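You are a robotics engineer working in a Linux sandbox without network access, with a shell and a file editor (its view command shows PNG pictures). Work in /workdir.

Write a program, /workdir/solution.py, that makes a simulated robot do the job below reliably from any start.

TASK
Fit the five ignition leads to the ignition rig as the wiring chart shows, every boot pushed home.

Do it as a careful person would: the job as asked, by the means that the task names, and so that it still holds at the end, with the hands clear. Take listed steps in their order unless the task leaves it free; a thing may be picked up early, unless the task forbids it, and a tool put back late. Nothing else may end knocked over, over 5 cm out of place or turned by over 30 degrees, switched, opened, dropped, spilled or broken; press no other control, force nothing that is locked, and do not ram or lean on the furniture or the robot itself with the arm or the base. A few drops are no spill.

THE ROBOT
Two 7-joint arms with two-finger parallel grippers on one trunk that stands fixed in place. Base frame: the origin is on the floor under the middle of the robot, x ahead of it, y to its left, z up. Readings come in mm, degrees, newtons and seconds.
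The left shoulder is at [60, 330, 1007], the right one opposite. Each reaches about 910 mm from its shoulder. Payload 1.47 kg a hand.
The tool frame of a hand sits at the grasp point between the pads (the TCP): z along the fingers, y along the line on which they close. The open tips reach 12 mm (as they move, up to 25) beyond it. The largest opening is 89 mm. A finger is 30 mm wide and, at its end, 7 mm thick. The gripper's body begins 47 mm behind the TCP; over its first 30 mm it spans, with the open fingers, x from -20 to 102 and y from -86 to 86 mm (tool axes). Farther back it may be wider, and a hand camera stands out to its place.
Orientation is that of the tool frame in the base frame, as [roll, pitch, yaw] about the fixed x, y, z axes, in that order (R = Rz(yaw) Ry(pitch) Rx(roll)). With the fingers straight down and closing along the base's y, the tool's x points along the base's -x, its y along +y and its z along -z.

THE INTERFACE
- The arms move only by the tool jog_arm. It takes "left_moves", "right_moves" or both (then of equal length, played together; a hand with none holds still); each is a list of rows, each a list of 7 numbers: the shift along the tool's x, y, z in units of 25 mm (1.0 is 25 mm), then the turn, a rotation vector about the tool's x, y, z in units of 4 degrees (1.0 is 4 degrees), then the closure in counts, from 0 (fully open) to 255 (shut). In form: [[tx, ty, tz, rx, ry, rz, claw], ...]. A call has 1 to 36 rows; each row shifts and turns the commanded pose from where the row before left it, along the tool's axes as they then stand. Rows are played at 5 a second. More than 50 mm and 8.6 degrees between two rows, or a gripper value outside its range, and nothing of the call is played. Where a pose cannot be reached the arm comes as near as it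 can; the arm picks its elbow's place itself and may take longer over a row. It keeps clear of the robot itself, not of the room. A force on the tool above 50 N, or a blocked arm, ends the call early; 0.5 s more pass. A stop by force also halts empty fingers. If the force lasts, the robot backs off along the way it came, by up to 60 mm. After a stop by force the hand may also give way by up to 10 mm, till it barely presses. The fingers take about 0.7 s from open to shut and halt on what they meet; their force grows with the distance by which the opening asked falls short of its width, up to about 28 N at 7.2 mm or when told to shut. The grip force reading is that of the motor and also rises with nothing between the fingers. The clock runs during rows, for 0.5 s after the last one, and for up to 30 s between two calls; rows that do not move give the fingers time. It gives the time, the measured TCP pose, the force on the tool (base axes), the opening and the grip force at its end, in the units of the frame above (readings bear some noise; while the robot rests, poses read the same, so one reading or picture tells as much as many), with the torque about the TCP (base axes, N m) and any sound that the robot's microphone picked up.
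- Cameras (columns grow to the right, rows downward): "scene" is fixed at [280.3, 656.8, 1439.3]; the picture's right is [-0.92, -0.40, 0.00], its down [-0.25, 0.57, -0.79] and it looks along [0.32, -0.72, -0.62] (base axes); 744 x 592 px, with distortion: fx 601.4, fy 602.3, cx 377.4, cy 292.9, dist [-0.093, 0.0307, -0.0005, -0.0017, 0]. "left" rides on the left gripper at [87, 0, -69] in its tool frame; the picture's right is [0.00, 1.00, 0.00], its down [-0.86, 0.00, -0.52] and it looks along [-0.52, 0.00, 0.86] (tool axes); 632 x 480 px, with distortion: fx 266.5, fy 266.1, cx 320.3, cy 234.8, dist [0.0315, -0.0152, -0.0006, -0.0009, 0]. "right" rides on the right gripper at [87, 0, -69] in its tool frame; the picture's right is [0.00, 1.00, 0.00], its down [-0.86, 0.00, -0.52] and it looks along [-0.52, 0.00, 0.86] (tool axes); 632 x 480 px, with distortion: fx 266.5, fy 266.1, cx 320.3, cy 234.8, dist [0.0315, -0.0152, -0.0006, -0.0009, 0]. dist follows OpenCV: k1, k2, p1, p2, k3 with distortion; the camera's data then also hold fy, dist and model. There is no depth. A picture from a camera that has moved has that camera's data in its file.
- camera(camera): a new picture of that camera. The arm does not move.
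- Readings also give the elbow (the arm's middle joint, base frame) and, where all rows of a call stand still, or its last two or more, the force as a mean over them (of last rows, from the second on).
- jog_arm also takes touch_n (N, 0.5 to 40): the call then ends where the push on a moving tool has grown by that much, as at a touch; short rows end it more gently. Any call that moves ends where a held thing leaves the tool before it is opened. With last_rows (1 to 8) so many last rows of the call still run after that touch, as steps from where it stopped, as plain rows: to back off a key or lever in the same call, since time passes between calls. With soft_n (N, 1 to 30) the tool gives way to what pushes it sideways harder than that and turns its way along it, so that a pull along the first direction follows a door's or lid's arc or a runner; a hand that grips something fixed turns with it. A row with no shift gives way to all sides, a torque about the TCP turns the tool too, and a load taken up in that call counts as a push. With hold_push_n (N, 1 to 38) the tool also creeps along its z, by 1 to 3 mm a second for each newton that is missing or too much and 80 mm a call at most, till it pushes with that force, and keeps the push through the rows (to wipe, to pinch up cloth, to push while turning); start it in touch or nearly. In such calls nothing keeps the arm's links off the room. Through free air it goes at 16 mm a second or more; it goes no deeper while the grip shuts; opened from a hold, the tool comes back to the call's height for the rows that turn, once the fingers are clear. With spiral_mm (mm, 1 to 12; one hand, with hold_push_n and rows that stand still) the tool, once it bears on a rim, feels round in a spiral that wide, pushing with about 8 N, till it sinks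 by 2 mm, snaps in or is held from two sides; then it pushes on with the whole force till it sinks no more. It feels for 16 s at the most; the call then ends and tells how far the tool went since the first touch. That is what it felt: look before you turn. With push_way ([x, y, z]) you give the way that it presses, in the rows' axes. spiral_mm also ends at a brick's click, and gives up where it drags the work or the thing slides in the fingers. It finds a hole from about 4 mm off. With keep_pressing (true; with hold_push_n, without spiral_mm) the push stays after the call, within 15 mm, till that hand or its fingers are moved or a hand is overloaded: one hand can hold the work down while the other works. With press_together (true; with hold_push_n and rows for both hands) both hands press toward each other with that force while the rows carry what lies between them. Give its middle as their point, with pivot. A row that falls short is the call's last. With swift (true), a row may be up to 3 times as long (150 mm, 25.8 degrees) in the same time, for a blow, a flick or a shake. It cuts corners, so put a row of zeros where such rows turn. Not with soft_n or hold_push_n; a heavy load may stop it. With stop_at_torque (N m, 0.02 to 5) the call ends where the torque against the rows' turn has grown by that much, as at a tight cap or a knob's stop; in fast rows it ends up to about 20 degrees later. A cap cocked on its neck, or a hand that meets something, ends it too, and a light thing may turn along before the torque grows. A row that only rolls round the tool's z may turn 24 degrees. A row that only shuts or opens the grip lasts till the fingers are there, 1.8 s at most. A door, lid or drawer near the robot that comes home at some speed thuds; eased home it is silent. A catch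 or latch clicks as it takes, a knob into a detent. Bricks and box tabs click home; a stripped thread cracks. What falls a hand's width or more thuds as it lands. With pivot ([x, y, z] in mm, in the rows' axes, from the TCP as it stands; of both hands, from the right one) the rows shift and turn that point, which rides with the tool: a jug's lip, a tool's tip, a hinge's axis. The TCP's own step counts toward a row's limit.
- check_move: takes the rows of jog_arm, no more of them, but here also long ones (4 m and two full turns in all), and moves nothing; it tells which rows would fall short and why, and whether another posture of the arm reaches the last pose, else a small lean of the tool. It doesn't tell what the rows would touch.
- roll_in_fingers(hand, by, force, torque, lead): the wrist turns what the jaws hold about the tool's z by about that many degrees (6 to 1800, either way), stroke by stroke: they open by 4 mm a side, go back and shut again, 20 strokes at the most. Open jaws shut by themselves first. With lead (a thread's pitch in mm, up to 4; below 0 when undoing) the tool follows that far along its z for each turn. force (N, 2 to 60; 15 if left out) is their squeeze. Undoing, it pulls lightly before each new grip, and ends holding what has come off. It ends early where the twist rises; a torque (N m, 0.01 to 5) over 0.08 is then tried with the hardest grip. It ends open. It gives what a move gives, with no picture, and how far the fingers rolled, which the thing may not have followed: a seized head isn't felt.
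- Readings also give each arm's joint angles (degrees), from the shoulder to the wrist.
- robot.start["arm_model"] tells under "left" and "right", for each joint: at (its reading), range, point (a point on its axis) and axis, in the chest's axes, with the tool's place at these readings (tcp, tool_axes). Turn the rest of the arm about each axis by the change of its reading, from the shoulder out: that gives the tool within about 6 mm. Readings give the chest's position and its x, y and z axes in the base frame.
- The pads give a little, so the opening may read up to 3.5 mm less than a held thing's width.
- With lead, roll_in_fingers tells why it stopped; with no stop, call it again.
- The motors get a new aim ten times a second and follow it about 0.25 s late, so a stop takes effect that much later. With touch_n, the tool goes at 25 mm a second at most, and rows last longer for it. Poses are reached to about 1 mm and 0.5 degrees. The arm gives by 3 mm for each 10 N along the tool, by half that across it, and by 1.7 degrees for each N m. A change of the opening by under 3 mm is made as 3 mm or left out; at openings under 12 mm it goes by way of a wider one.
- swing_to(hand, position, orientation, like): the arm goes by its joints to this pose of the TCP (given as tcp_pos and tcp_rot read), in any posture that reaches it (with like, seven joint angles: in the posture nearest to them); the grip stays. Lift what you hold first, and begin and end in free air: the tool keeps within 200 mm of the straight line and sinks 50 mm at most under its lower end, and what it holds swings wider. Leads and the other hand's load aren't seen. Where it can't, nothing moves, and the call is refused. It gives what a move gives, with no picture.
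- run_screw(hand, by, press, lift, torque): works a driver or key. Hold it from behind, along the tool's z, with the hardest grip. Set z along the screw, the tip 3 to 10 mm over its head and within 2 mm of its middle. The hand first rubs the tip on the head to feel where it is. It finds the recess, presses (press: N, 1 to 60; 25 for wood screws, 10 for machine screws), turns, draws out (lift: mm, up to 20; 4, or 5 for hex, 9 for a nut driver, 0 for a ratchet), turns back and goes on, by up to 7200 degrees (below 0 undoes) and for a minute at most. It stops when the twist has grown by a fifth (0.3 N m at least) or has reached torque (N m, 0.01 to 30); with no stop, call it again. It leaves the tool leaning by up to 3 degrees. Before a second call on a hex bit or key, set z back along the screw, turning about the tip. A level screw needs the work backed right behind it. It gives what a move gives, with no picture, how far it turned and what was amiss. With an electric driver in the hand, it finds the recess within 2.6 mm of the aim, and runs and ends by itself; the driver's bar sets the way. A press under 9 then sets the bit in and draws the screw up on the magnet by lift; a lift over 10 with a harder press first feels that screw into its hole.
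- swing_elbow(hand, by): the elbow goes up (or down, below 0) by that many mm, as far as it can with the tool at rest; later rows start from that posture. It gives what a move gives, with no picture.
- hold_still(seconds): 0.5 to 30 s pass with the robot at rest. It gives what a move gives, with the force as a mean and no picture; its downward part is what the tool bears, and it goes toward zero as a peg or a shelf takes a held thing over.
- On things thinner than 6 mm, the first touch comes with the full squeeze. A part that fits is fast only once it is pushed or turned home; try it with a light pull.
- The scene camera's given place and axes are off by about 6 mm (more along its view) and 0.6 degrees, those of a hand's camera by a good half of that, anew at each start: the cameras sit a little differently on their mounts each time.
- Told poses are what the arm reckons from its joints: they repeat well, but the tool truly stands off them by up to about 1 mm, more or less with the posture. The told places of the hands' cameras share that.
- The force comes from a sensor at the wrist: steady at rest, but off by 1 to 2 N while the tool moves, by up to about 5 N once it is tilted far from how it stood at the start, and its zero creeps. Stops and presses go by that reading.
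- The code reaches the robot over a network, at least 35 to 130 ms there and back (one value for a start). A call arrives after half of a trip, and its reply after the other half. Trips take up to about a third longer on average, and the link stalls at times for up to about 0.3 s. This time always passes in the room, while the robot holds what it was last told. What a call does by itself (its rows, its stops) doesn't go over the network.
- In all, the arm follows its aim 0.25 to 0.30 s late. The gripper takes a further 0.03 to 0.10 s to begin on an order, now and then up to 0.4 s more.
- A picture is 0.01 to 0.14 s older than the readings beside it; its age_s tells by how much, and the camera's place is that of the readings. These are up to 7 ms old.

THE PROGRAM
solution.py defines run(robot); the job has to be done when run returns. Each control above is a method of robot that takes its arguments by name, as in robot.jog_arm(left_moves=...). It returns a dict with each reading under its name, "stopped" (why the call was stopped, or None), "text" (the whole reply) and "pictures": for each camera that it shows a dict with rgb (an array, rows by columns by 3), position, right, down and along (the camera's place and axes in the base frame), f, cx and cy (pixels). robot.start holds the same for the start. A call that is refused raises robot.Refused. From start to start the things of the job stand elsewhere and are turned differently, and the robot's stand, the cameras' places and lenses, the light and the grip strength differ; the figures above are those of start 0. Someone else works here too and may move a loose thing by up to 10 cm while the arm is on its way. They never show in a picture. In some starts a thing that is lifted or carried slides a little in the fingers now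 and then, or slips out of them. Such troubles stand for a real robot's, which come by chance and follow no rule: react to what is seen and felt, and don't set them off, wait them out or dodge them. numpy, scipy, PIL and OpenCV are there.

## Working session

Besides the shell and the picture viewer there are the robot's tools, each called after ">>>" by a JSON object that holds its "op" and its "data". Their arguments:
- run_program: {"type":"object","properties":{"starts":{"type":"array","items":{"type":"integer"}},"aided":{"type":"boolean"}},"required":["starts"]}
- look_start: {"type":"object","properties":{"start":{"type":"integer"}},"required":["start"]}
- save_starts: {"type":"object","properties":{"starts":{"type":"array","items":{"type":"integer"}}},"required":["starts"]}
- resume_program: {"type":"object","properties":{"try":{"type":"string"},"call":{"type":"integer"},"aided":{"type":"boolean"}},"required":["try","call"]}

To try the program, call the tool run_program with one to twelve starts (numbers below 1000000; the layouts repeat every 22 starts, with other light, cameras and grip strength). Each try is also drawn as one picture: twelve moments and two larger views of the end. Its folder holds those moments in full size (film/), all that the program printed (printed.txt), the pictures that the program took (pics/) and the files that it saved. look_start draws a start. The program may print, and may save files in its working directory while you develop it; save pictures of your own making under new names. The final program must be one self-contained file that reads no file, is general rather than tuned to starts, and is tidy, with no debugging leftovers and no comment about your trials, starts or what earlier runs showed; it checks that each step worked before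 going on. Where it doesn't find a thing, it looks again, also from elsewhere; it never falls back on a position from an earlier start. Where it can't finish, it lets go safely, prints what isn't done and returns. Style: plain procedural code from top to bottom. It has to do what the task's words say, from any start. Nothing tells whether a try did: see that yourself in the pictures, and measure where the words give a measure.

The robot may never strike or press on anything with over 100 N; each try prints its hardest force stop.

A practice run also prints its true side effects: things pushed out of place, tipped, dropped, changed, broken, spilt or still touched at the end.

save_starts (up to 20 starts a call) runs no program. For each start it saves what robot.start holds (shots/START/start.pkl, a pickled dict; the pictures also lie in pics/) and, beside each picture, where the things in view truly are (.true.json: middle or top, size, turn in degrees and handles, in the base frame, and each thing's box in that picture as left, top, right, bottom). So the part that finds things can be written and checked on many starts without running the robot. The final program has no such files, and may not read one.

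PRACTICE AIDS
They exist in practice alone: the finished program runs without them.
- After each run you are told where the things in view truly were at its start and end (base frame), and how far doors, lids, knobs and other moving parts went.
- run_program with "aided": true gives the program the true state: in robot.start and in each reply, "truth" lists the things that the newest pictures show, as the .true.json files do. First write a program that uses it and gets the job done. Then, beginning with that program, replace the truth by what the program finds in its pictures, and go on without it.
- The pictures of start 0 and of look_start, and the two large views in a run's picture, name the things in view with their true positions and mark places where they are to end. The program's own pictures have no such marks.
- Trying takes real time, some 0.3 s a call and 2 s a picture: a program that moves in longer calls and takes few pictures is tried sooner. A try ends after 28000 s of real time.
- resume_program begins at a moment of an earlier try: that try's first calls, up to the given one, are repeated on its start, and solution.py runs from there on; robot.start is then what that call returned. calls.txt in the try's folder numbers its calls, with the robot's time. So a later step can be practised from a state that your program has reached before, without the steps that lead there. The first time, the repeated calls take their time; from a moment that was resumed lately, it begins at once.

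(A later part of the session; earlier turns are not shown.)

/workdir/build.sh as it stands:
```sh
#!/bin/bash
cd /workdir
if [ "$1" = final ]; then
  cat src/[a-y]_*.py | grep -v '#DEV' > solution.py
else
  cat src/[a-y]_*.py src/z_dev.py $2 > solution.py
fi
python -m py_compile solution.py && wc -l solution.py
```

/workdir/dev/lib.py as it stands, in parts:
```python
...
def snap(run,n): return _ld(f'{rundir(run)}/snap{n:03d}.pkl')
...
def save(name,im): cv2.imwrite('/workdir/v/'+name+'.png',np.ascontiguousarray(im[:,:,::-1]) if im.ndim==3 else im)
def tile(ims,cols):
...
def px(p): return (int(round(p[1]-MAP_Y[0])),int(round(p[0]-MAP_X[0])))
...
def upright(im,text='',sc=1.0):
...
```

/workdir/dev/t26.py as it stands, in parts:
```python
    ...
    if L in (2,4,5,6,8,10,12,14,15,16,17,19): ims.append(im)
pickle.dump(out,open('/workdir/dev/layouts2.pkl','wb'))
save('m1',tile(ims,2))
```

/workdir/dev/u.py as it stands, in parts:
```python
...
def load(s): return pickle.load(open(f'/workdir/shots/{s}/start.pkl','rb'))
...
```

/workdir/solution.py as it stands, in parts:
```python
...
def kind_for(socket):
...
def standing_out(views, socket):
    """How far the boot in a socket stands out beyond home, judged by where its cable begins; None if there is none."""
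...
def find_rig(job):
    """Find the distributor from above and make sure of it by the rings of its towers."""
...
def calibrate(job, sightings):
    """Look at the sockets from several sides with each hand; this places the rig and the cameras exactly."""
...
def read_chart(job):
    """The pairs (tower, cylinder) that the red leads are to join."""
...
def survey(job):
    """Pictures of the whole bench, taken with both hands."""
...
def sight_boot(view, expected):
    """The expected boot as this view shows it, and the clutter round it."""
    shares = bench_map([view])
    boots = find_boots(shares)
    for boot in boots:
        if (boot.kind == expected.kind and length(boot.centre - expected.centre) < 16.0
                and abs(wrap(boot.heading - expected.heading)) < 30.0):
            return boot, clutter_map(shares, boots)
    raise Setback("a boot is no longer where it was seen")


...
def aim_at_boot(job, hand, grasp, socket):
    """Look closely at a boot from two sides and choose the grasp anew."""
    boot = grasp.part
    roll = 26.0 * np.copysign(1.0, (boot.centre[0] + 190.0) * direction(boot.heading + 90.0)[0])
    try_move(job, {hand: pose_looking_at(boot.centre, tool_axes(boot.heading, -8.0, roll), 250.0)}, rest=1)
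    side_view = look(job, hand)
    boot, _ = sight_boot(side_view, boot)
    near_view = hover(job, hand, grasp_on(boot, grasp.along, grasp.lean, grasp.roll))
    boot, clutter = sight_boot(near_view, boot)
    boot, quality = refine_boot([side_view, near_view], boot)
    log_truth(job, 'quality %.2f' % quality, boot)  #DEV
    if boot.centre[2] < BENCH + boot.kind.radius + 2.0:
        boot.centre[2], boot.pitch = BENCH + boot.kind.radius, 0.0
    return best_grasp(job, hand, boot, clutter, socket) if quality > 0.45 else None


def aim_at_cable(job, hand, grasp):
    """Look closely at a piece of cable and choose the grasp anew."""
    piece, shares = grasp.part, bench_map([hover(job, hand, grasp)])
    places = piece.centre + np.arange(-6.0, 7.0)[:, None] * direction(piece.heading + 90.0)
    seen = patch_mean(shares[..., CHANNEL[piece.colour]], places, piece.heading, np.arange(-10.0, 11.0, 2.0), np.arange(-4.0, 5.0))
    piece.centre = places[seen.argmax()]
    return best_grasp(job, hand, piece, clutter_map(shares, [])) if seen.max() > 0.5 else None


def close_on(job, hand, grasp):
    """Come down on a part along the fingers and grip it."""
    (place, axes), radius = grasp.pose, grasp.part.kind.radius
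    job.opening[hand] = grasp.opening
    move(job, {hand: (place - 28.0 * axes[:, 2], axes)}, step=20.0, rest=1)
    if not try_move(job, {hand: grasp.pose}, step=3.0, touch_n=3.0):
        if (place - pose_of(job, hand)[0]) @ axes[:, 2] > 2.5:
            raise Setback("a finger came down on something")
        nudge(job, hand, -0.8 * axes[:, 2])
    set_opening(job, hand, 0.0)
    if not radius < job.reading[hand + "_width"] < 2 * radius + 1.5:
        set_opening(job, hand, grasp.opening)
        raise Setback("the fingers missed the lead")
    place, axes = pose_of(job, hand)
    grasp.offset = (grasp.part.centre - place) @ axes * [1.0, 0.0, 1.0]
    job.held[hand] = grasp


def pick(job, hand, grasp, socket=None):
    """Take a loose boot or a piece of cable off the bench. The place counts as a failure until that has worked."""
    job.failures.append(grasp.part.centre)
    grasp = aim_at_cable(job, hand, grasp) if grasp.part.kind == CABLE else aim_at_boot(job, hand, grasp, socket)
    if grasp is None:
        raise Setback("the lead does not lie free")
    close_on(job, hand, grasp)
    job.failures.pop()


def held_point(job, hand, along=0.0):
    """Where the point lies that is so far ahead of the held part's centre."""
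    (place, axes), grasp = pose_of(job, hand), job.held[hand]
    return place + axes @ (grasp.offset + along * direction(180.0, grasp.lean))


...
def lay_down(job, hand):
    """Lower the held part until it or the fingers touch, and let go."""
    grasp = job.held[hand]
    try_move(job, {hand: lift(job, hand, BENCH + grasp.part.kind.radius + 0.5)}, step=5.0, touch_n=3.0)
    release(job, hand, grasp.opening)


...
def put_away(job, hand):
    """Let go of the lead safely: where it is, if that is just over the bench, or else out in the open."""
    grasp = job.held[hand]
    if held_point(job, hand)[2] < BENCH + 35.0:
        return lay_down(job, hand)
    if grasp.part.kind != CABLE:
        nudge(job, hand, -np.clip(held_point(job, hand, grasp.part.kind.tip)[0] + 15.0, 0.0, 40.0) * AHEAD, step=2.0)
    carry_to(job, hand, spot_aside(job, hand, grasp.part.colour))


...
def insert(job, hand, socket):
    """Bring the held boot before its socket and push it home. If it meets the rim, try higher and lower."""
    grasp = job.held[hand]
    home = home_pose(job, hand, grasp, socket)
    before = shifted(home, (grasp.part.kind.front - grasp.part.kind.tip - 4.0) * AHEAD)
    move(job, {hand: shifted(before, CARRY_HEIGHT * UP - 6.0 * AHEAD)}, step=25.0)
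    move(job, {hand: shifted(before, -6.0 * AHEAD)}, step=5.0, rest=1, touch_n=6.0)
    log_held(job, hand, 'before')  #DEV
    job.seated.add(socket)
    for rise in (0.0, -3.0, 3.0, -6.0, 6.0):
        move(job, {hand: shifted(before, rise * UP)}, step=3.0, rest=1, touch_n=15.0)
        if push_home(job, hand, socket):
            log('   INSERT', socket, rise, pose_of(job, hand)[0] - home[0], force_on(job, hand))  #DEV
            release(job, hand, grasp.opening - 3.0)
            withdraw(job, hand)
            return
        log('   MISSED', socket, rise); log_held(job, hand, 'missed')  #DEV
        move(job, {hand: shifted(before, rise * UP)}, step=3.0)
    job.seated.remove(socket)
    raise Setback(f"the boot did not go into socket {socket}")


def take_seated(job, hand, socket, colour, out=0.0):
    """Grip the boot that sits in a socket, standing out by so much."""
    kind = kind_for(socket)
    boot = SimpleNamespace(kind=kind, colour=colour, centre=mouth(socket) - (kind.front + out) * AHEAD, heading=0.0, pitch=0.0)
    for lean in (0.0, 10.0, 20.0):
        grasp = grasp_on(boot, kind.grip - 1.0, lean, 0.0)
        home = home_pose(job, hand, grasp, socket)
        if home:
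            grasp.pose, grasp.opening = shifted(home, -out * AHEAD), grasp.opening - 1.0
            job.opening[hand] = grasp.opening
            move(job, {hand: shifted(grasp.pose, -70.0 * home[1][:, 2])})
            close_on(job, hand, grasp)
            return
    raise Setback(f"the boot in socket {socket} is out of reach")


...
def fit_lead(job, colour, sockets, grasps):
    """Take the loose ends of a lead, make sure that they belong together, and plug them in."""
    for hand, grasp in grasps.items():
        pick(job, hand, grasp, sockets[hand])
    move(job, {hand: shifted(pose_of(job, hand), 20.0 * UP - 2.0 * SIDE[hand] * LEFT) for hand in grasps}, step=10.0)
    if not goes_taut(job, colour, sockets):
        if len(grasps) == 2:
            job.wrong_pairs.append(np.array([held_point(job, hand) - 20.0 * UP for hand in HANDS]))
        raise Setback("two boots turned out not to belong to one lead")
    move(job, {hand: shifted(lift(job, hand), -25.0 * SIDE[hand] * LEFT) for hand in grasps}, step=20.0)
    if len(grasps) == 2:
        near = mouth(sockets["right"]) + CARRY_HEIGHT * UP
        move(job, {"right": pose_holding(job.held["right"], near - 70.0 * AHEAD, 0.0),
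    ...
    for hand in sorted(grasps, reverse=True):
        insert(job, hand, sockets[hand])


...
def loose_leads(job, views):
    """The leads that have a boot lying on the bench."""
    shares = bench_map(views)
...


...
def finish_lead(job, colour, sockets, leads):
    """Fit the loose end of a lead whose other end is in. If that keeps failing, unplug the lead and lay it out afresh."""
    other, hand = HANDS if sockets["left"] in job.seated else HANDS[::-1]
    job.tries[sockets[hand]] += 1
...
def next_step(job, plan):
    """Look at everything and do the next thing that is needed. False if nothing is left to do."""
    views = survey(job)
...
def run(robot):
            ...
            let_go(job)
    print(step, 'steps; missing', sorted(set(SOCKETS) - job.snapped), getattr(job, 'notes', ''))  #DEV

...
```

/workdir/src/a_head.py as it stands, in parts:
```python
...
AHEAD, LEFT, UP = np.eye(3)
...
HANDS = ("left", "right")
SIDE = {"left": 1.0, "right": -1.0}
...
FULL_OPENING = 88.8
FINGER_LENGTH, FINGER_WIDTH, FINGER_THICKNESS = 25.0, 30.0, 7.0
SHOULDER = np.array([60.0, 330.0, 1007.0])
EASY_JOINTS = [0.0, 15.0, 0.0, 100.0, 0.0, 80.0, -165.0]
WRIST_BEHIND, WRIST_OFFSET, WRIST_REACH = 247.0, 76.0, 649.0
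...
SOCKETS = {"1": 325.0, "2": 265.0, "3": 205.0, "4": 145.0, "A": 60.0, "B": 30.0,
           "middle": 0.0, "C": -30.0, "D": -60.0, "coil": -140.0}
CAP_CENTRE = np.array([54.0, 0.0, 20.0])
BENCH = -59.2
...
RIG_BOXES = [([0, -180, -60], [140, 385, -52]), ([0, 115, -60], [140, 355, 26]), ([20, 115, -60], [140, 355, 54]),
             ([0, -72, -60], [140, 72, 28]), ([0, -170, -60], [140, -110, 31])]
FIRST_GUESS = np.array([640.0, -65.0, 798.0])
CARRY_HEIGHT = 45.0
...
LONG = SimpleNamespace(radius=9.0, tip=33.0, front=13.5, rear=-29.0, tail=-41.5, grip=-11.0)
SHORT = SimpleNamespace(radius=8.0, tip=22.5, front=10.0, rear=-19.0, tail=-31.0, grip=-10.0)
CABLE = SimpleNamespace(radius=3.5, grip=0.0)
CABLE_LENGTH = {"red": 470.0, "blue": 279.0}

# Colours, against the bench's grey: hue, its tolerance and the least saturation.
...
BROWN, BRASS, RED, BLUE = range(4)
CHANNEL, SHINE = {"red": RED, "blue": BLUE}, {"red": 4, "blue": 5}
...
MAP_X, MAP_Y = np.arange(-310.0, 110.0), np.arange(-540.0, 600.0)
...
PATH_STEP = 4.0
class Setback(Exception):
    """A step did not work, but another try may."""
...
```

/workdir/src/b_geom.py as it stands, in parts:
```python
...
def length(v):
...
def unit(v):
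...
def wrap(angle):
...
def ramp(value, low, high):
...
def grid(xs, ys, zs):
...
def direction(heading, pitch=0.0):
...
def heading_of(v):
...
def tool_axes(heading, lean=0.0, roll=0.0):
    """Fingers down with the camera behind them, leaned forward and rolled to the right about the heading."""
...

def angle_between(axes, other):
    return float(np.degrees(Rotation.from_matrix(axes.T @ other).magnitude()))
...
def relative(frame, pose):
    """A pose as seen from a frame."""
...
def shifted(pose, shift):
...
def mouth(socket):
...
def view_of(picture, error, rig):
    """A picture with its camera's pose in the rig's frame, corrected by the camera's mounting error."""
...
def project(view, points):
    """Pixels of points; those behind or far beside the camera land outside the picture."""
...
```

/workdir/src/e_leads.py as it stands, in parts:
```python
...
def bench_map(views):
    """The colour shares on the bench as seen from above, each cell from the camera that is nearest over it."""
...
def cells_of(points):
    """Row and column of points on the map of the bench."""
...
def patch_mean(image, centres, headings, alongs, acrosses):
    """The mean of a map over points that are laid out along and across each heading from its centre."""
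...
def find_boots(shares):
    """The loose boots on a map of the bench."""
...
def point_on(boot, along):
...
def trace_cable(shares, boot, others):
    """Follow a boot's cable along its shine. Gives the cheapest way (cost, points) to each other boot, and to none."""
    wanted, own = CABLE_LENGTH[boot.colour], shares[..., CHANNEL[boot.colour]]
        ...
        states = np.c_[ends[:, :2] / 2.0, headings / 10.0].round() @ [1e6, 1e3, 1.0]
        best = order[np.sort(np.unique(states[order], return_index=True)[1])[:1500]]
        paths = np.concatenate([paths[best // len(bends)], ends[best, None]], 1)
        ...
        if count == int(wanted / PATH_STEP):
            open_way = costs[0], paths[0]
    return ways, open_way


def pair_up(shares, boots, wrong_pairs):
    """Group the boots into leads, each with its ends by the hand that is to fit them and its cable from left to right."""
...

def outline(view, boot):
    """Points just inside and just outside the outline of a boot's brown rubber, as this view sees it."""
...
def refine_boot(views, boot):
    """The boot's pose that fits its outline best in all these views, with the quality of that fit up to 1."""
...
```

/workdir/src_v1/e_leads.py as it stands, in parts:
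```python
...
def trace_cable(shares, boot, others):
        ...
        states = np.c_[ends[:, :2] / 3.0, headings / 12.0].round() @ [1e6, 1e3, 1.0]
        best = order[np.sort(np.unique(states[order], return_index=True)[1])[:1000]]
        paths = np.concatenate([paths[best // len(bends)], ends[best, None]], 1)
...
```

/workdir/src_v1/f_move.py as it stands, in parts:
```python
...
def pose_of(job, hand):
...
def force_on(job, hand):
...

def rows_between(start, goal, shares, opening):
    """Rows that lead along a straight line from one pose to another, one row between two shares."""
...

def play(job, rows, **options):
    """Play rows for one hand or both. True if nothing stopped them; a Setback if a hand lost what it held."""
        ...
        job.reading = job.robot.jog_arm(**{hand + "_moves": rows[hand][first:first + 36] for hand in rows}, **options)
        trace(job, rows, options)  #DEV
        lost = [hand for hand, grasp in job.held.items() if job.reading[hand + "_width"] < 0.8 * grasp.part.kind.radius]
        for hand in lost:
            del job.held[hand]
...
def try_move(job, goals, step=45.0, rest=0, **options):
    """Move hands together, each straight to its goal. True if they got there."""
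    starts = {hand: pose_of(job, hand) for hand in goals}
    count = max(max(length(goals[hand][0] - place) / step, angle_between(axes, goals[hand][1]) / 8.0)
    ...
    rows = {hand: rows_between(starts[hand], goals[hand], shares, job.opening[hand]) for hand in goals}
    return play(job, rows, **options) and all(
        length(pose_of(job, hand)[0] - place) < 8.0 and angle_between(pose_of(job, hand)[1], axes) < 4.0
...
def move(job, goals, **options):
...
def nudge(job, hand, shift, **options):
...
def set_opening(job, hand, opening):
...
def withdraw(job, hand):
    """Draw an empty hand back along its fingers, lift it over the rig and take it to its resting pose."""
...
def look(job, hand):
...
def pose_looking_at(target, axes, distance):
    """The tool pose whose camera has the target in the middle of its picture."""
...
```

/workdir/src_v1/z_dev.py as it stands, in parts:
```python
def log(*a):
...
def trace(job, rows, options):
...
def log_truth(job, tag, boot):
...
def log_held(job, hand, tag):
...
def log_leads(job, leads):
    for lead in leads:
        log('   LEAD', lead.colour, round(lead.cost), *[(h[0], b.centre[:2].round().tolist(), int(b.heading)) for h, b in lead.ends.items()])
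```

>>> {"op": "resume_program", "data": {"try": "014_start48", "call": 539, "aided": true}}

```text
start 48: the program ran to its end; ended at 957 s after 25 calls; force stops 0; side effects: none; picture: runs/015_start48/film.png
truly, at the start (base frame, mm): plug lead middle [338.0, 107.0, 744.0]; long boot middle [319.0, 381.0, 748.0], turned 3.0 degrees; short boot middle [351.0, -156.0, 747.0], turned 3.0 degrees; plug lead middle [448.0, -65.0, 744.0]; long boot middle [489.0, 206.0, 748.0], turned -9.0 degrees; short boot middle [388.0, -321.0, 747.0], turned -17.0 degrees; plug lead middle [403.0, 75.0, 744.0]; long boot middle [391.0, 348.0, 748.0], turned 2.0 degrees; short boot middle [410.0, -189.0, 747.0], turned 2.0 degrees; plug lead middle [455.0, 8.0, 747.0]; long boot middle [438.0, 279.0, 748.0], turned -2.0 degrees; short boot middle [541.0, -235.0, 749.0], turned 24.0 degrees; coil lead middle [527.0, -88.0, 744.0]; short boot middle [533.0, 80.0, 747.0], turned -3.0 degrees; short boot middle [518.0, -257.0, 748.0], turned -2.0 degrees
truly, at the end (base frame, mm): plug lead middle [333.0, 107.0, 744.0]; long boot middle [319.0, 381.0, 748.0], turned 3.0 degrees; short boot middle [351.0, -156.0, 747.0], turned 5.0 degrees; plug lead middle [421.0, -1.0, 774.0]; long boot middle [557.0, 80.0, 798.0], turned -90.0 degrees; short boot middle [560.0, -95.0, 798.0], turned 90.0 degrees; plug lead middle [361.0, 76.0, 744.0]; long boot middle [391.0, 346.0, 748.0], turned -12.0 degrees; short boot middle [400.0, -181.0, 747.0], turned 19.0 degrees; plug lead middle [379.0, 91.0, 748.0]; long boot middle [430.0, 350.0, 748.0], turned -23.0 degrees; short boot middle [462.0, -138.0, 747.0], turned 47.0 degrees; coil lead middle [472.0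, -134.0, 787.0]; short boot middle [560.0, -65.0, 798.0], turned -92.0 degrees; short boot middle [560.0, -205.0, 798.0], turned 92.0 degrees; box of valve collets middle [480.0, -570.0, 756.0], turned -90.0 degrees
```

```bash
cd /workdir; cut -c1-150 runs/015_start48/log.txt | grep -vE "^(right|chest|left_(joint|elbow|width|grasp|tcp_rot|wrist))" | head -70; cat runs/015_start48/calls.txt | head -3
```

```text
  #1 pic 1 left ['run', '_run_code']
  #2 921.3 run L [-180.8  401.7   -6.9] [77.9  0.2  0.1] F [-0.8  0.3 -0.1] w 24.7 J [ 79 -41 -86 153 -60  50 -60]  
  #3 922.5 run L [-180.7  401.8   -9.1] [77.9  0.2  0. ] F [-0.6  0.3 -0.2] w 24.7 J [ 79 -41 -87 153 -60  49 -60]  
  #4 923.8 run L [-180.6  401.5  -11.3] [77.9  0.2  0. ] F [-0.6  0.4 -0.2] w 24.7 J [ 80 -40 -87 153 -60  49 -60]  
  #5 925.1 run L [-180.6  401.5  -13.4] [77.9  0.2  0. ] F [-0.6  0.1 -0.3] w 24.7 J [ 80 -40 -88 153 -60  48 -60]  
  #6 926.3 run L [-180.4  401.6  -14.5] [77.9  0.2  0. ] F [-0.4  0.1 -0.2] w 24.7 J [ 80 -40 -88 153 -61  48 -60]  
  #7 927.5 run L [-180.7  401.5  -16.8] [77.9  0.2  0. ] F [-0.7  0.4 -0.3] w 24.7 J [ 81 -40 -89 153 -61  48 -60]  
  #8 928.7 run L [-180.4  401.6  -18.7] [77.9  0.2  0. ] F [-0.8  0.4 -0.1] w 24.7 J [ 81 -40 -90 153 -61  47 -59]  
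  #9 930.0 run L [-180.6  401.5  -20.7] [77.9  0.2  0. ] F [-0.8  0.2 -0.2] w 24.7 J [ 82 -40 -90 153 -62  47 -59]  
  #10 931.2 run L [-180.5  401.6  -22.7] [77.9  0.2  0. ] F [-0.6  0.4 -0.2] w 24.7 J [ 82 -40 -91 153 -62  46 -59]  
  #11 932.4 run L [-180.6  401.4  -25. ] [77.9  0.2  0. ] F [-0.8  0.3 -0.2] w 24.7 J [ 83 -40 -92 153 -63  47 -58]  
  #12 933.6 run L [-180.5  401.5  -27. ] [77.9  0.2  0. ] F [-1.   0.2 -0.2] w 24.7 J [ 83 -40 -93 153 -64  46 -58]  
  #13 934.8 run L [-180.8  401.7  -28.5] [77.9  0.2  0. ] F [-1.   0.7  1.6] w 24.7 J [ 84 -40 -93 153 -64  46 -58]  
  #14 936.0 run L [-180.2  401.1  -29.3] [77.8  0.2 -0.2] F [-1.5  0.3  4.7] w 24.7 J [ 84 -40 -93 153 -64  46 -58]  
  #15 937.2 run L [-179.4  401.2  -30.1] [77.8  0.2 -0.4] F [-1.9  0.3  7.4] w 24.7 J [ 84 -40 -94 153 -64  46 -58]  
  #16 pic 2 left ['run', '_run_code']
  #17 pic 3 right ['run', '_run_code']
  #18 939.2 run L [-181.3  402.2   -7.9] [77.9  0.2  0. ] F [-0.6  0.5 -0.4] w 24.7 J [ 79 -41 -86 153 -60  50 -60]  
  #19 942.0 run L [-180.1  402.7  -28.1] [77.9  0.3  0.6] F [-1.1  0.   0.3] w 24.7 J [ 84 -40 -93 152 -63  46 -59] row 11 (left hand): the force on t
t: 942.0
left_tcp_pos: [389.2, 337.3, 769.7]
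left_contact_force: [-1.1, 0.0, 0.3]
left joints allow a turn about the tool's z of: [120.0, -270.0]
stopped in row 11 (left hand): the force on the tool changed by as much as was asked; the commanded pose now lies on the row's line, as far along as t
  #20 943.8 run L [-181.1  401.6   -5.3] [77.9  0.2  0. ] F [-0.7  0.3 -0.4] w 24.7 J [ 78 -41 -85 153 -59  50 -60]  
  #21 946.7 run L [-180.6  401.3  -27.9] [77.9  0.2  0. ] F [-1.1  0.2  0.4] w 24.7 J [ 84 -39 -93 153 -63  45 -58] row 12 (left hand): the force on t
t: 946.7
left_tcp_pos: [388.7, 335.9, 769.9]
left_contact_force: [-1.1, 0.2, 0.4]
left joints allow a turn about the tool's z of: [120.0, -270.0]
stopped in row 12 (left hand): the force on the tool changed by as much as was asked; the commanded pose now lies on the row's line, as far along as t
  #22 948.5 run L [-181.3  401.8   -5.3] [77.9  0.2  0. ] F [-0.7 -0.1 -0.3] w 24.7 J [ 78 -40 -85 153 -59  49 -61]  
  #23 953.0 run L [-181.2  401.6  -27.9] [77.9  0.2  0. ] F [-0.9  0.2  0.3] w 24.7 J [ 83 -39 -93 153 -62  45 -59] row 19 (left hand): the force on t
t: 953.0
left_tcp_pos: [388.1, 336.2, 769.9]
left_contact_force: [-0.9, 0.2, 0.3]
left joints allow a turn about the tool's z of: [120.0, -270.0]
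stopped in row 19 (left hand): the force on the tool changed by as much as was asked; the commanded pose now lies on the row's line, as far along as t
  #24 954.8 run L [-181.   401.7   -4.8] [77.9  0.3  0.4] F [-0.9  0.1 -0.5] w 24.7 J [ 78 -40 -85 153 -58  49 -61]  
  #25 957.0 run L [-180.4  402.4  -26.9] [77.9  0.2  0.4] F [-0.8  0.2 -0.5] w 24.7 J [ 84 -38 -93 152 -61  45 -60] row 8 (left hand): the force on th
t: 957.0
left_tcp_pos: [388.9, 337.0, 770.9]
left_contact_force: [-0.8, 0.2, -0.5]
left joints allow a turn about the tool's z of: [120.0, -270.0]
stopped in row 8 (left hand): the force on the tool changed by as much as was asked; the commanded pose now lies on the row's line, as far along as th
1 3.6 s swing_to
2 6.0 s swing_to
3 8.4 s jog_arm
```

```bash
cd /workdir && cat > dev/t27.py <<'E'
from lib import *
ims=[]
for n in (2,3):
    s=snap('015_start48',n); ims.append(s['view'].rgb)
f=sorted(glob.glob('/workdir/runs/015_start48/film/*.png')); print(f)
ims.append(cv2.imread(f[-1])[:,:,::-1])
save('m1',tile(ims,3))
E
cd dev && python t27.py
```

```text
['/workdir/runs/015_start48/film/00_0s.png', '/workdir/runs/015_start48/film/01_36s.png', '/workdir/runs/015_start48/film/02_79s.png', '/workdir/runs/015_start48/film/03_102s.png', '/workdir/runs/015_start48/film/04_155s.png', '/workdir/runs/015_start48/film/05_221s.png', '/workdir/runs/015_start48/film/06_310s.png', '/workdir/runs/015_start48/film/07_429s.png', '/workdir/runs/015_start48/film/08_606s.png', '/workdir/runs/015_start48/film/09_717s.png', '/workdir/runs/015_start48/film/10_844s.png', '/workdir/runs/015_start48/film/11_957s.png']
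```

View /workdir/v/m1.png

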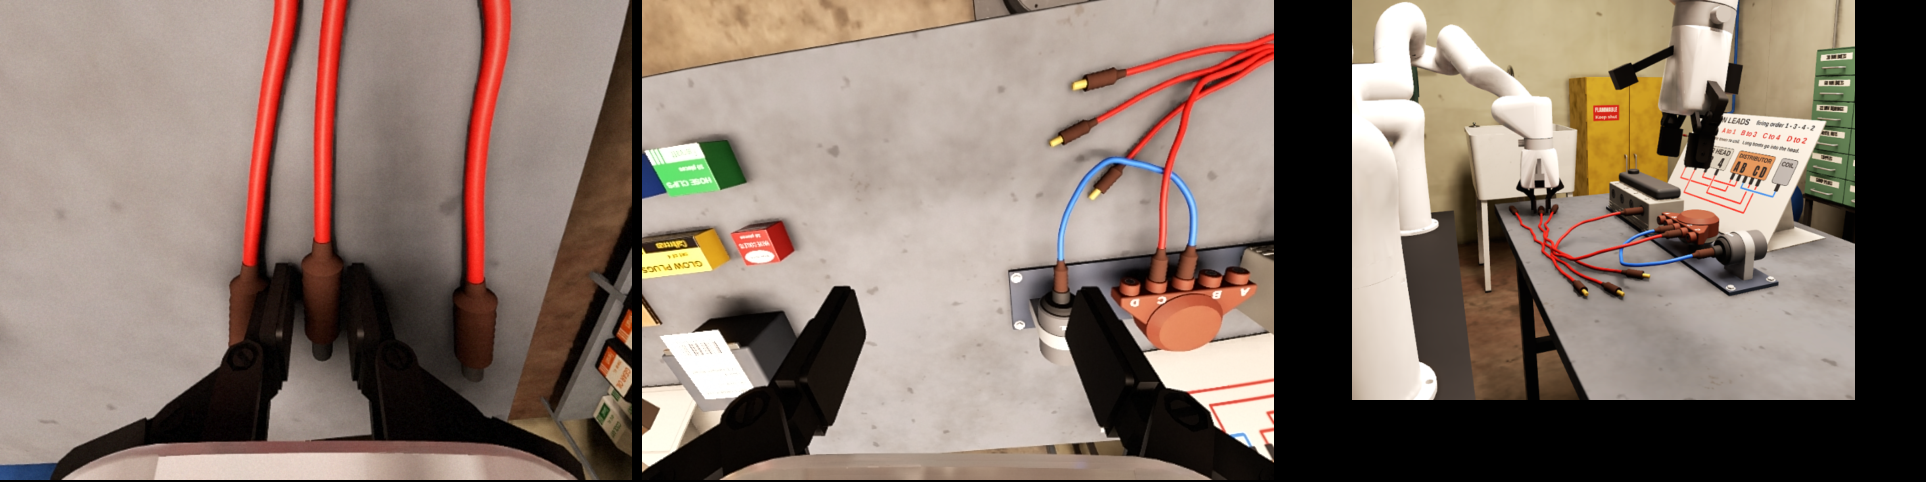

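```bash
cd /workdir && cat > dev/t27.py <<'E'
from lib import *
s=snap('015_start48',2); v=s['view']
im=(255*(v.rgb/255.)**0.55).astype(np.uint8)
job=SimpleNamespace(reading=s['reading'],rig=s['rig']); p,a=pose_of(job,'left')
import pickle
e=snap('014_start48',98)['error']; v=view_of(s['picture'],e,s['rig'])
S=4; x0,y0=200,220
im=cv2.resize(im[y0:y0+200,x0:x0+240],None,fx=S,fy=S,interpolation=cv2.INTER_CUBIC)
im2=im.copy()
for z in (25,20,15,10,5,0,-10):
    for t in (0,7,14,21):
        for sgn in (-1,1):
            q=(project(v,p+a@np.array([15.,sgn*(12.35+t),z]))-[x0,y0]+0.5)*S
            cv2.circle(im2,tuple(q.round().astype(int)),2,(0,255,0) if z%10 else (255,255,0),-1)
for t in s['things']:
    if 'boot' in t['name'] and length(t['c']-p)<80: print(t['name'],(t['c']-p)@a,t['yaw'],t['size'] if 'size' in t else '')
print(p, s['reading']['left_wrist_torque'], s['reading']['left_contact_force'])
save('m1',np.hstack([im,im2]))
E
cd dev && python t27.py
```

```text
long boot [-10.14   1.2   19.73] -12.0 [18.0, 18.0, 66.0]
long boot [-22.43 -37.06  21.04] -22.0 [18.0, 18.0, 66.0]
[-179.41  401.23  -30.1 ] [-0.1, -0.27, -0.01] [-1.9, 0.3, 7.4]
```

View /workdir/v/m1.png

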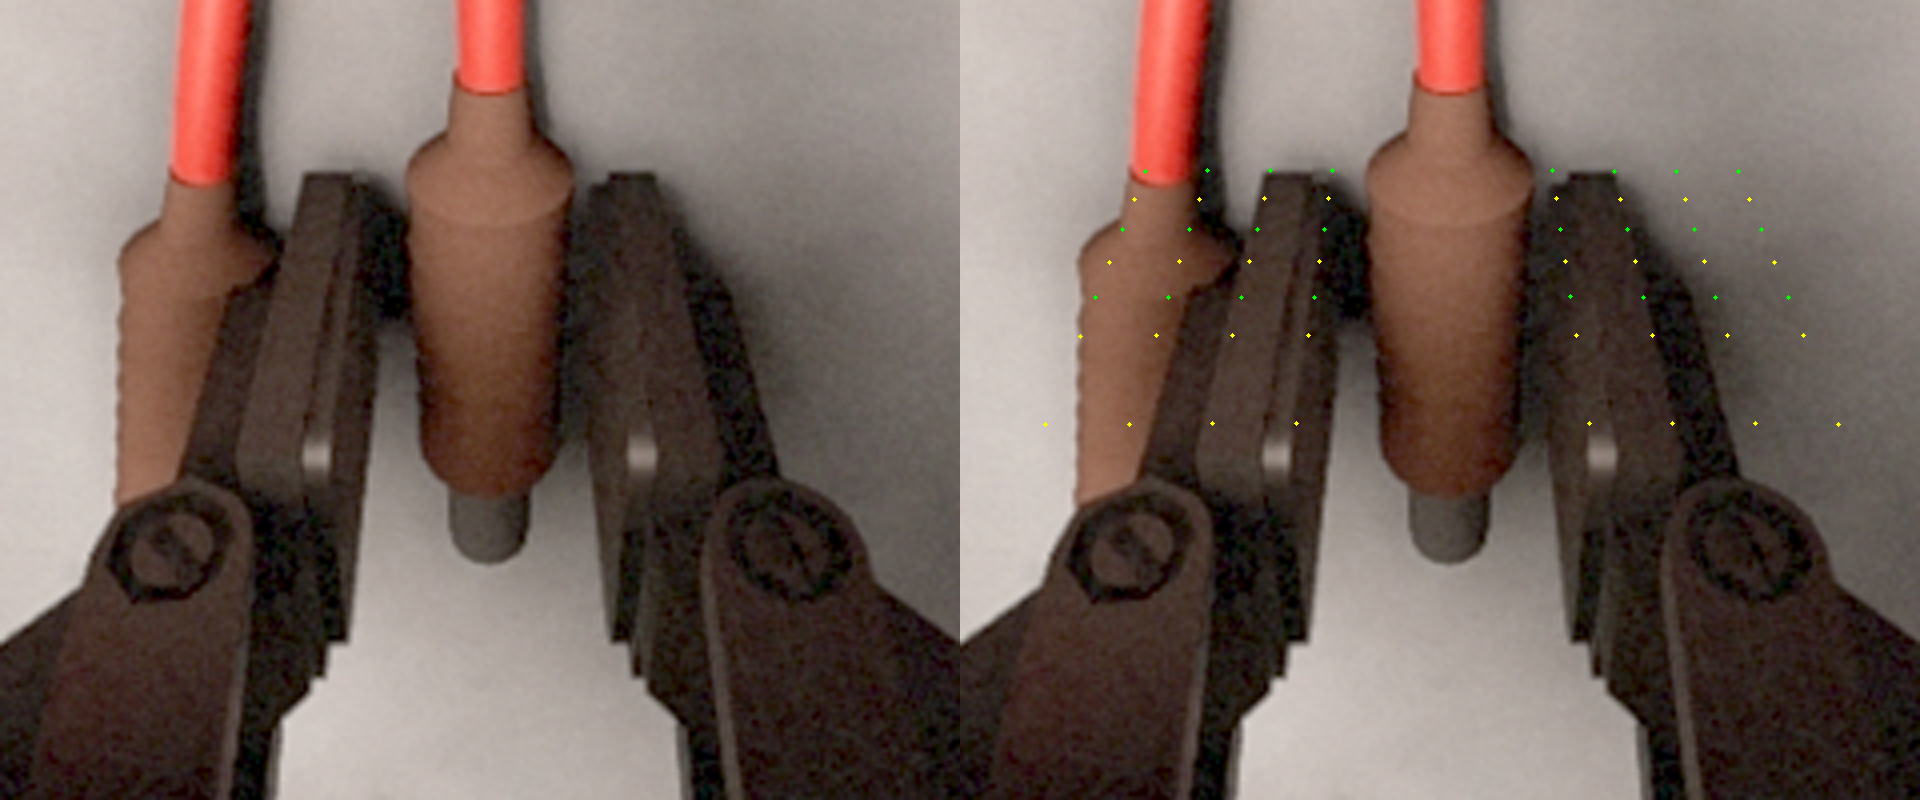

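```bash
cd /workdir && python - <<'E'
s=open('src/a_head.py').read()
s=s.replace('''FINGER_LENGTH, FINGER_WIDTH, FINGER_THICKNESS = 25.0, 30.0, 7.0
''','''FINGER_LENGTH, FINGER_THICKNESS, RIB_START = 25.0, 7.0, 11.0
''')
s=s.replace('''CAP_CENTRE =''','''RED_SOCKETS = set("1234ABCD")
CAP_CENTRE =''')
s=s.replace('''CABLE = SimpleNamespace(radius=3.5, grip=0.0)
CABLE_LENGTH = {"red": 470.0, "blue": 279.0}''','''CABLE = SimpleNamespace(radius=3.5, grip=0.0)
CABLE_LENGTH = {"red": 470.0, "blue": 279.0}
SPAN = {"red": 538.0, "blue": 337.0}''')
open('src/a_head.py','w').write(s)

s=open('src/b_geom.py').read()
s=s.replace('''def angle_between(''','''def tool_angles(hand, axes):
    """Heading, lean and roll of these axes, with the heading in the range that this hand's wrist can turn through."""
    heading, roll, lean = Rotation.from_matrix(axes @ np.diag([-1.0, 1.0, -1.0])).as_euler("ZXY", degrees=True)
    return np.array([160.0 * SIDE[hand] + wrap(heading - 160.0 * SIDE[hand]), -lean, roll])


def angle_between(''')
open('src/b_geom.py','w').write(s)

s=open('src/e_leads.py').read()
s=s.replace('[:1500]]','[:1000]]')
old=s[s.index('def pair_up'):s.index('def outline')]
new='''def pair_up(shares, boots):
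    """Group the boots into leads, each with its ends by their side and the path of its cable from left to right."""
    red = [boot for boot in boots if boot.colour == "red"]
    blue = sorted((boot for boot in boots if boot.colour == "blue" and boot.kind == SHORT), key=lambda boot: -boot.centre[1])
    split = 1 if len(blue) > 1 else sum(boot.heading > 0.0 for boot in blue)
    leads = []
    for lefts, rights in (([b for b in red if b.kind == LONG], [b for b in red if b.kind == SHORT]), (blue[:split], blue[split:])):
        traced = [trace_cable(shares, boot, rights) for boot in lefts]
        costs = np.array([[min(cost, 60.0) for cost, _ in ways] for ways, _ in traced]).reshape(len(lefts), len(rights))
        partners = {row: column for row, column in zip(*linear_sum_assignment(costs)) if costs[row, column] < 60.0}
        for row, (boot, (ways, open_path)) in enumerate(zip(lefts, traced)):
            if row in partners:
                leads.append(SimpleNamespace(colour=boot.colour, ends={"left": boot, "right": rights[partners[row]]},
                                             path=ways[partners[row]][1]))
            else:
                leads.append(SimpleNamespace(colour=boot.colour, ends={"left": boot}, path=open_path))
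        leads += [SimpleNamespace(colour=boot.colour, ends={"right": boot}, path=trace_cable(shares, boot, [])[1][::-1])
                  for column, boot in enumerate(rights) if column not in partners.values()]
    return leads


def points_of(lead):
    """Points all along a lead, its boots included."""
    boots = [point_on(boot, np.arange(boot.kind.tail, boot.kind.tip, PATH_STEP)[:, None]) for boot in lead.ends.values()]
    return np.vstack([lead.path] + boots)


def distances(points, others):
    """How far each point lies from the nearest of the others, as seen from above."""
    return length(points[:, None, :2] - others[None, :, :2]).min(1)


def buried_length(shares, lead, leads):
    """How much of a lead's cable is hidden or shaded by the other leads; little for the one that lies on top."""
    dull = ramp(-shares[..., SHINE[lead.colour]][cells_of(lead.path)], -0.85, -0.4)
    near = [distances(lead.path, points_of(other)) < 13.0 for other in leads if other is not lead]
    return PATH_STEP * np.sum(dull * np.any(near, 0))


'''
s=s.replace(old,new)
s=s.replace('''Gives the cheapest way (cost, points) to each other boot, and to none."""''','''Gives the cheapest way (cost, path) to each other boot, and the path to none."""''')
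s=s.replace('''            open_way = costs[0], paths[0]
    return ways, open_way''','''            open_path = paths[0]
    return ways, open_path''')
open('src/e_leads.py','w').write(s)

s=open('src/f_move.py').read()
old=s[s.index('def rows_between'):s.index('def play')]
new='''def rows_along(track, opening):
    """Rows that lead along a track, each point of which is a place followed by heading, lean and roll."""
    poses = [(point[:3], tool_axes(*point[3:])) for point in track]
    steps = [relative(pose, following) for pose, following in zip(poses, poses[1:])]
    return [[*(shift / 25.0).tolist(), *(Rotation.from_matrix(turn).as_rotvec(degrees=True) / 4.0).tolist(),
             255.0 * (1.0 - opening / FULL_OPENING)] for shift, turn in steps]


'''
s=s.replace(old,new)
old=s[s.index('    starts = {hand: pose_of(job, hand) for hand in goals}'):s.index('    return play(job, rows, **options) and all(')]
new='''    ways = {hand: np.array([np.r_[place, tool_angles(hand, axes)] for place, axes in (pose_of(job, hand), goal)])
            for hand, goal in goals.items()}
    count = max(max(length((end - start)[:3]) / step, length((end - start)[3:]) / 7.0) for start, end in ways.values())
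    weights = np.r_[0.4, np.ones(int(np.ceil(count))), 0.4] if count > 1 else np.ones(1)
    shares = np.r_[0.0, np.cumsum(weights) / weights.sum(), np.ones(rest)]
    rows = {hand: rows_along(start + np.outer(shares, end - start), job.opening[hand]) for hand, (start, end) in ways.items()}
'''
s=s.replace(old,new)
s=s.replace('''        trace(job, rows, options)  #DEV
        lost =''','''        trace(job, rows, options)  #DEV
        job.snaps += "snap" in job.reading["text"]
        lost =''')
open('src/f_move.py','w').write(s)
E
cat > src/h_plan.py <<'E'


# ---------------------------------------------------------------- choosing how to hold

def hand_for(colour, side):
    """The left hand serves the cylinder head; the right one the distributor and the coil."""
    return side if colour == "red" else "right"


def reach_to_spare(job, hand, pose):
    """How much farther the arm could go at this pose, without stretching too far or crossing to the other arm's side."""
    place, axes = pose
    wrist = job.rig[0] + (place - WRIST_BEHIND * axes[:, 2]) @ job.rig[1].T - SHOULDER * [1.0, SIDE[hand], 1.0]
    along = wrist @ job.rig[1] @ axes[:, 2]
    return np.minimum(WRIST_REACH - np.hypot(along, np.sqrt(length(wrist) ** 2 - along ** 2) - WRIST_OFFSET),
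                      100.0 + SIDE[hand] * (place[..., 1] - 110.0))


def gripper_points(opening):
    """Points on the gripper's outline in the tool's frame: fingers and their links, camera and motor."""
    levels = np.arange(-60.0, 26.0, 5.0)
    widths = opening / 2 + np.interp(levels, [-53, -43, -35, -25, -10, 5, 25], [53, 49, 35, 28, 15, 8, 7])
    parts = [grid(np.linspace(-1, 1, 5) * (15.0 if z > -15 else 20.0), [-width, width], [z]) for z, width in zip(levels, widths)]
    parts += [grid(np.linspace(20, 102, 7), np.linspace(-30, 30, 5), [-47.0]), grid([-50.0], np.linspace(-35, 35, 6), [-70.0, -110.0])]
    return np.vstack([part.reshape(-1, 3) for part in parts])


def clearance(pose, opening, sockets):
    """How far the gripper stays from the rig and from boots that sit in these sockets."""
    boxes = RIG_BOXES + [(mouth(socket) + [-45, -8, -60], mouth(socket) + [0, 8, 7]) for socket in sockets]
    points = pose[0] + gripper_points(opening) @ pose[1].T
    return min(length(np.maximum(np.maximum(low - points, points - high), 0.0)).min() for low, high in boxes)


def under_loops(points, sockets):
    """How deep points lie under the loops of cable that hang from these sockets; below 0 a hand can work there freely."""
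    ys, (x, y, _) = [SOCKETS[socket] for socket in sockets], np.moveaxis(points, -1, 0)
    return np.minimum(y - min(ys, default=np.inf) + 45.0, max(ys, default=0.0) + 55.0 - y) - 0.8 * np.maximum(-120.0 - x, 0.0)


def draw_path(image, points, value, thickness):
    cv2.polylines(image, [np.stack(cells_of(points)[::-1], -1).astype(np.int32)], False, value, thickness)


def height_map(job, shares, boots):
    """How high things stand above the bench in each cell of its map. Cable among the loops may hang high up."""
    cable = np.where(under_loops(grid(MAP_X, MAP_Y, [BENCH]), job.seated) > 20.0, 30.0, 2.0 * CABLE.radius)
    heights = np.maximum(cable * (shares[..., RED] + shares[..., BLUE] > 0.5), 16.0 * (cv2.blur(shares[..., BROWN], (3, 3)) > 0.6))
    for boot in boots:
        draw_path(heights, point_on(boot, np.array([[boot.kind.front], [boot.kind.tip - 5.0]])), 13.0, 9)
    return heights


def grasp_on(hand, part, along, lean, roll, heights):
    """A grasp on a boot or a piece of cable, as deep as the bench and the things beside the part allow.

    Its depth is how far the fingertips pass the part's axis; its offset is the part's centre in the tool's frame.
    The hand is turned half round if its wrist cannot point the way that the part does.
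    """
    turn = 180.0 * (abs(wrap(part.heading - 78.0 * SIDE[hand])) > 90.0)
    axes = tool_axes(part.heading + turn, lean + (-part.pitch if turn else part.pitch), roll)
    point, opening = point_on(part, along), 2 * part.kind.radius + 7.0
    depth = 6.5
    for sign, (spread, widths, rise) in itertools.product((-1.0, 1.0), ((15.0, [1.5, 4.0, 6.5], 0.0), (10.0, [10.0, 14.0, 18.0], RIB_START))):
        corners = grid(np.linspace(-spread, spread, 16), sign * (opening / 2 + np.array(widths)), [-rise]).reshape(-1, 3) @ axes.T + point
        room = np.sort(corners[:, 2] - BENCH - heights[cells_of(corners)])
        depth = min(depth, (room[2] - 1.2) / -axes[2, 2])
    place = point - axes[:, 2] * (FINGER_LENGTH - depth)
    return SimpleNamespace(hand=hand, part=part, along=along, turn=turn, lean=lean, roll=roll, opening=opening, depth=depth,
                           pose=(place, axes), offset=(part.centre - place) @ axes)


def pose_holding(grasp, centre, heading, roll=0.0):
    """The tool pose that puts the held part level at this place."""
    axes = tool_axes(heading + grasp.turn, grasp.lean, roll)
    return centre - axes @ grasp.offset, axes


def home_pose(job, grasp, socket):
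    """The most upright tool pose with the held boot home in this socket; None if the arm cannot get there."""
    for roll in np.arange(0.0, 25.0, 4.0):
        pose = pose_holding(grasp, mouth(socket) - grasp.part.kind.front * AHEAD, 0.0, -SIDE[grasp.hand] * roll)
        if reach_to_spare(job, grasp.hand, pose) > 20.0 and clearance(pose, grasp.opening - 4.0, job.seated - {socket}) > 0.5:
            return pose
    return None


def best_grasp(job, hand, part, heights, socket=None):
    """The best way for a hand to take a part, or None. Given a socket, it has to serve for pushing the boot in there."""
    if socket:
        options, least = itertools.product([0.0, -4.0], [0.0, 5.0, 10.0, -15.0], [0.0, -7.0, 7.0, -14.0, 14.0]), 2.0
    elif part.kind == CABLE:
        options, least = [(0.0, 0.0, 0.0)], 2.0
    else:
        options, least = itertools.product([0.0, -8.0, 9.0, 18.0], [0.0, 10.0, -15.0], [0.0, -7.0, 7.0, -14.0, 14.0, -21.0, 21.0, -28.0, 28.0]), -1.5
    grasps = []
    for shift, lean, roll in options:
        grasps.append(grasp_on(hand, part, part.kind.grip + shift, lean, roll, heights))
        grasps[-1].cost = (abs(shift) + 1.5 * abs(lean) + 0.5 * abs(roll)) / 20.0 + max(5.5 - grasps[-1].depth, 0.0) / 4.0
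    for grasp in sorted(grasps, key=lambda grasp: grasp.cost):
        if (grasp.depth > least and reach_to_spare(job, hand, grasp.pose) > 15.0
                and clearance(grasp.pose, grasp.opening, job.seated) > 3.0 and (not socket or home_pose(job, grasp, socket))):
            return grasp
    return None


def failures_at(job, part):
    return sum(length(part.centre[:2] - place[:2]) < 12.0 for place in job.failures)


def fitting_grasps(job, lead, sockets):
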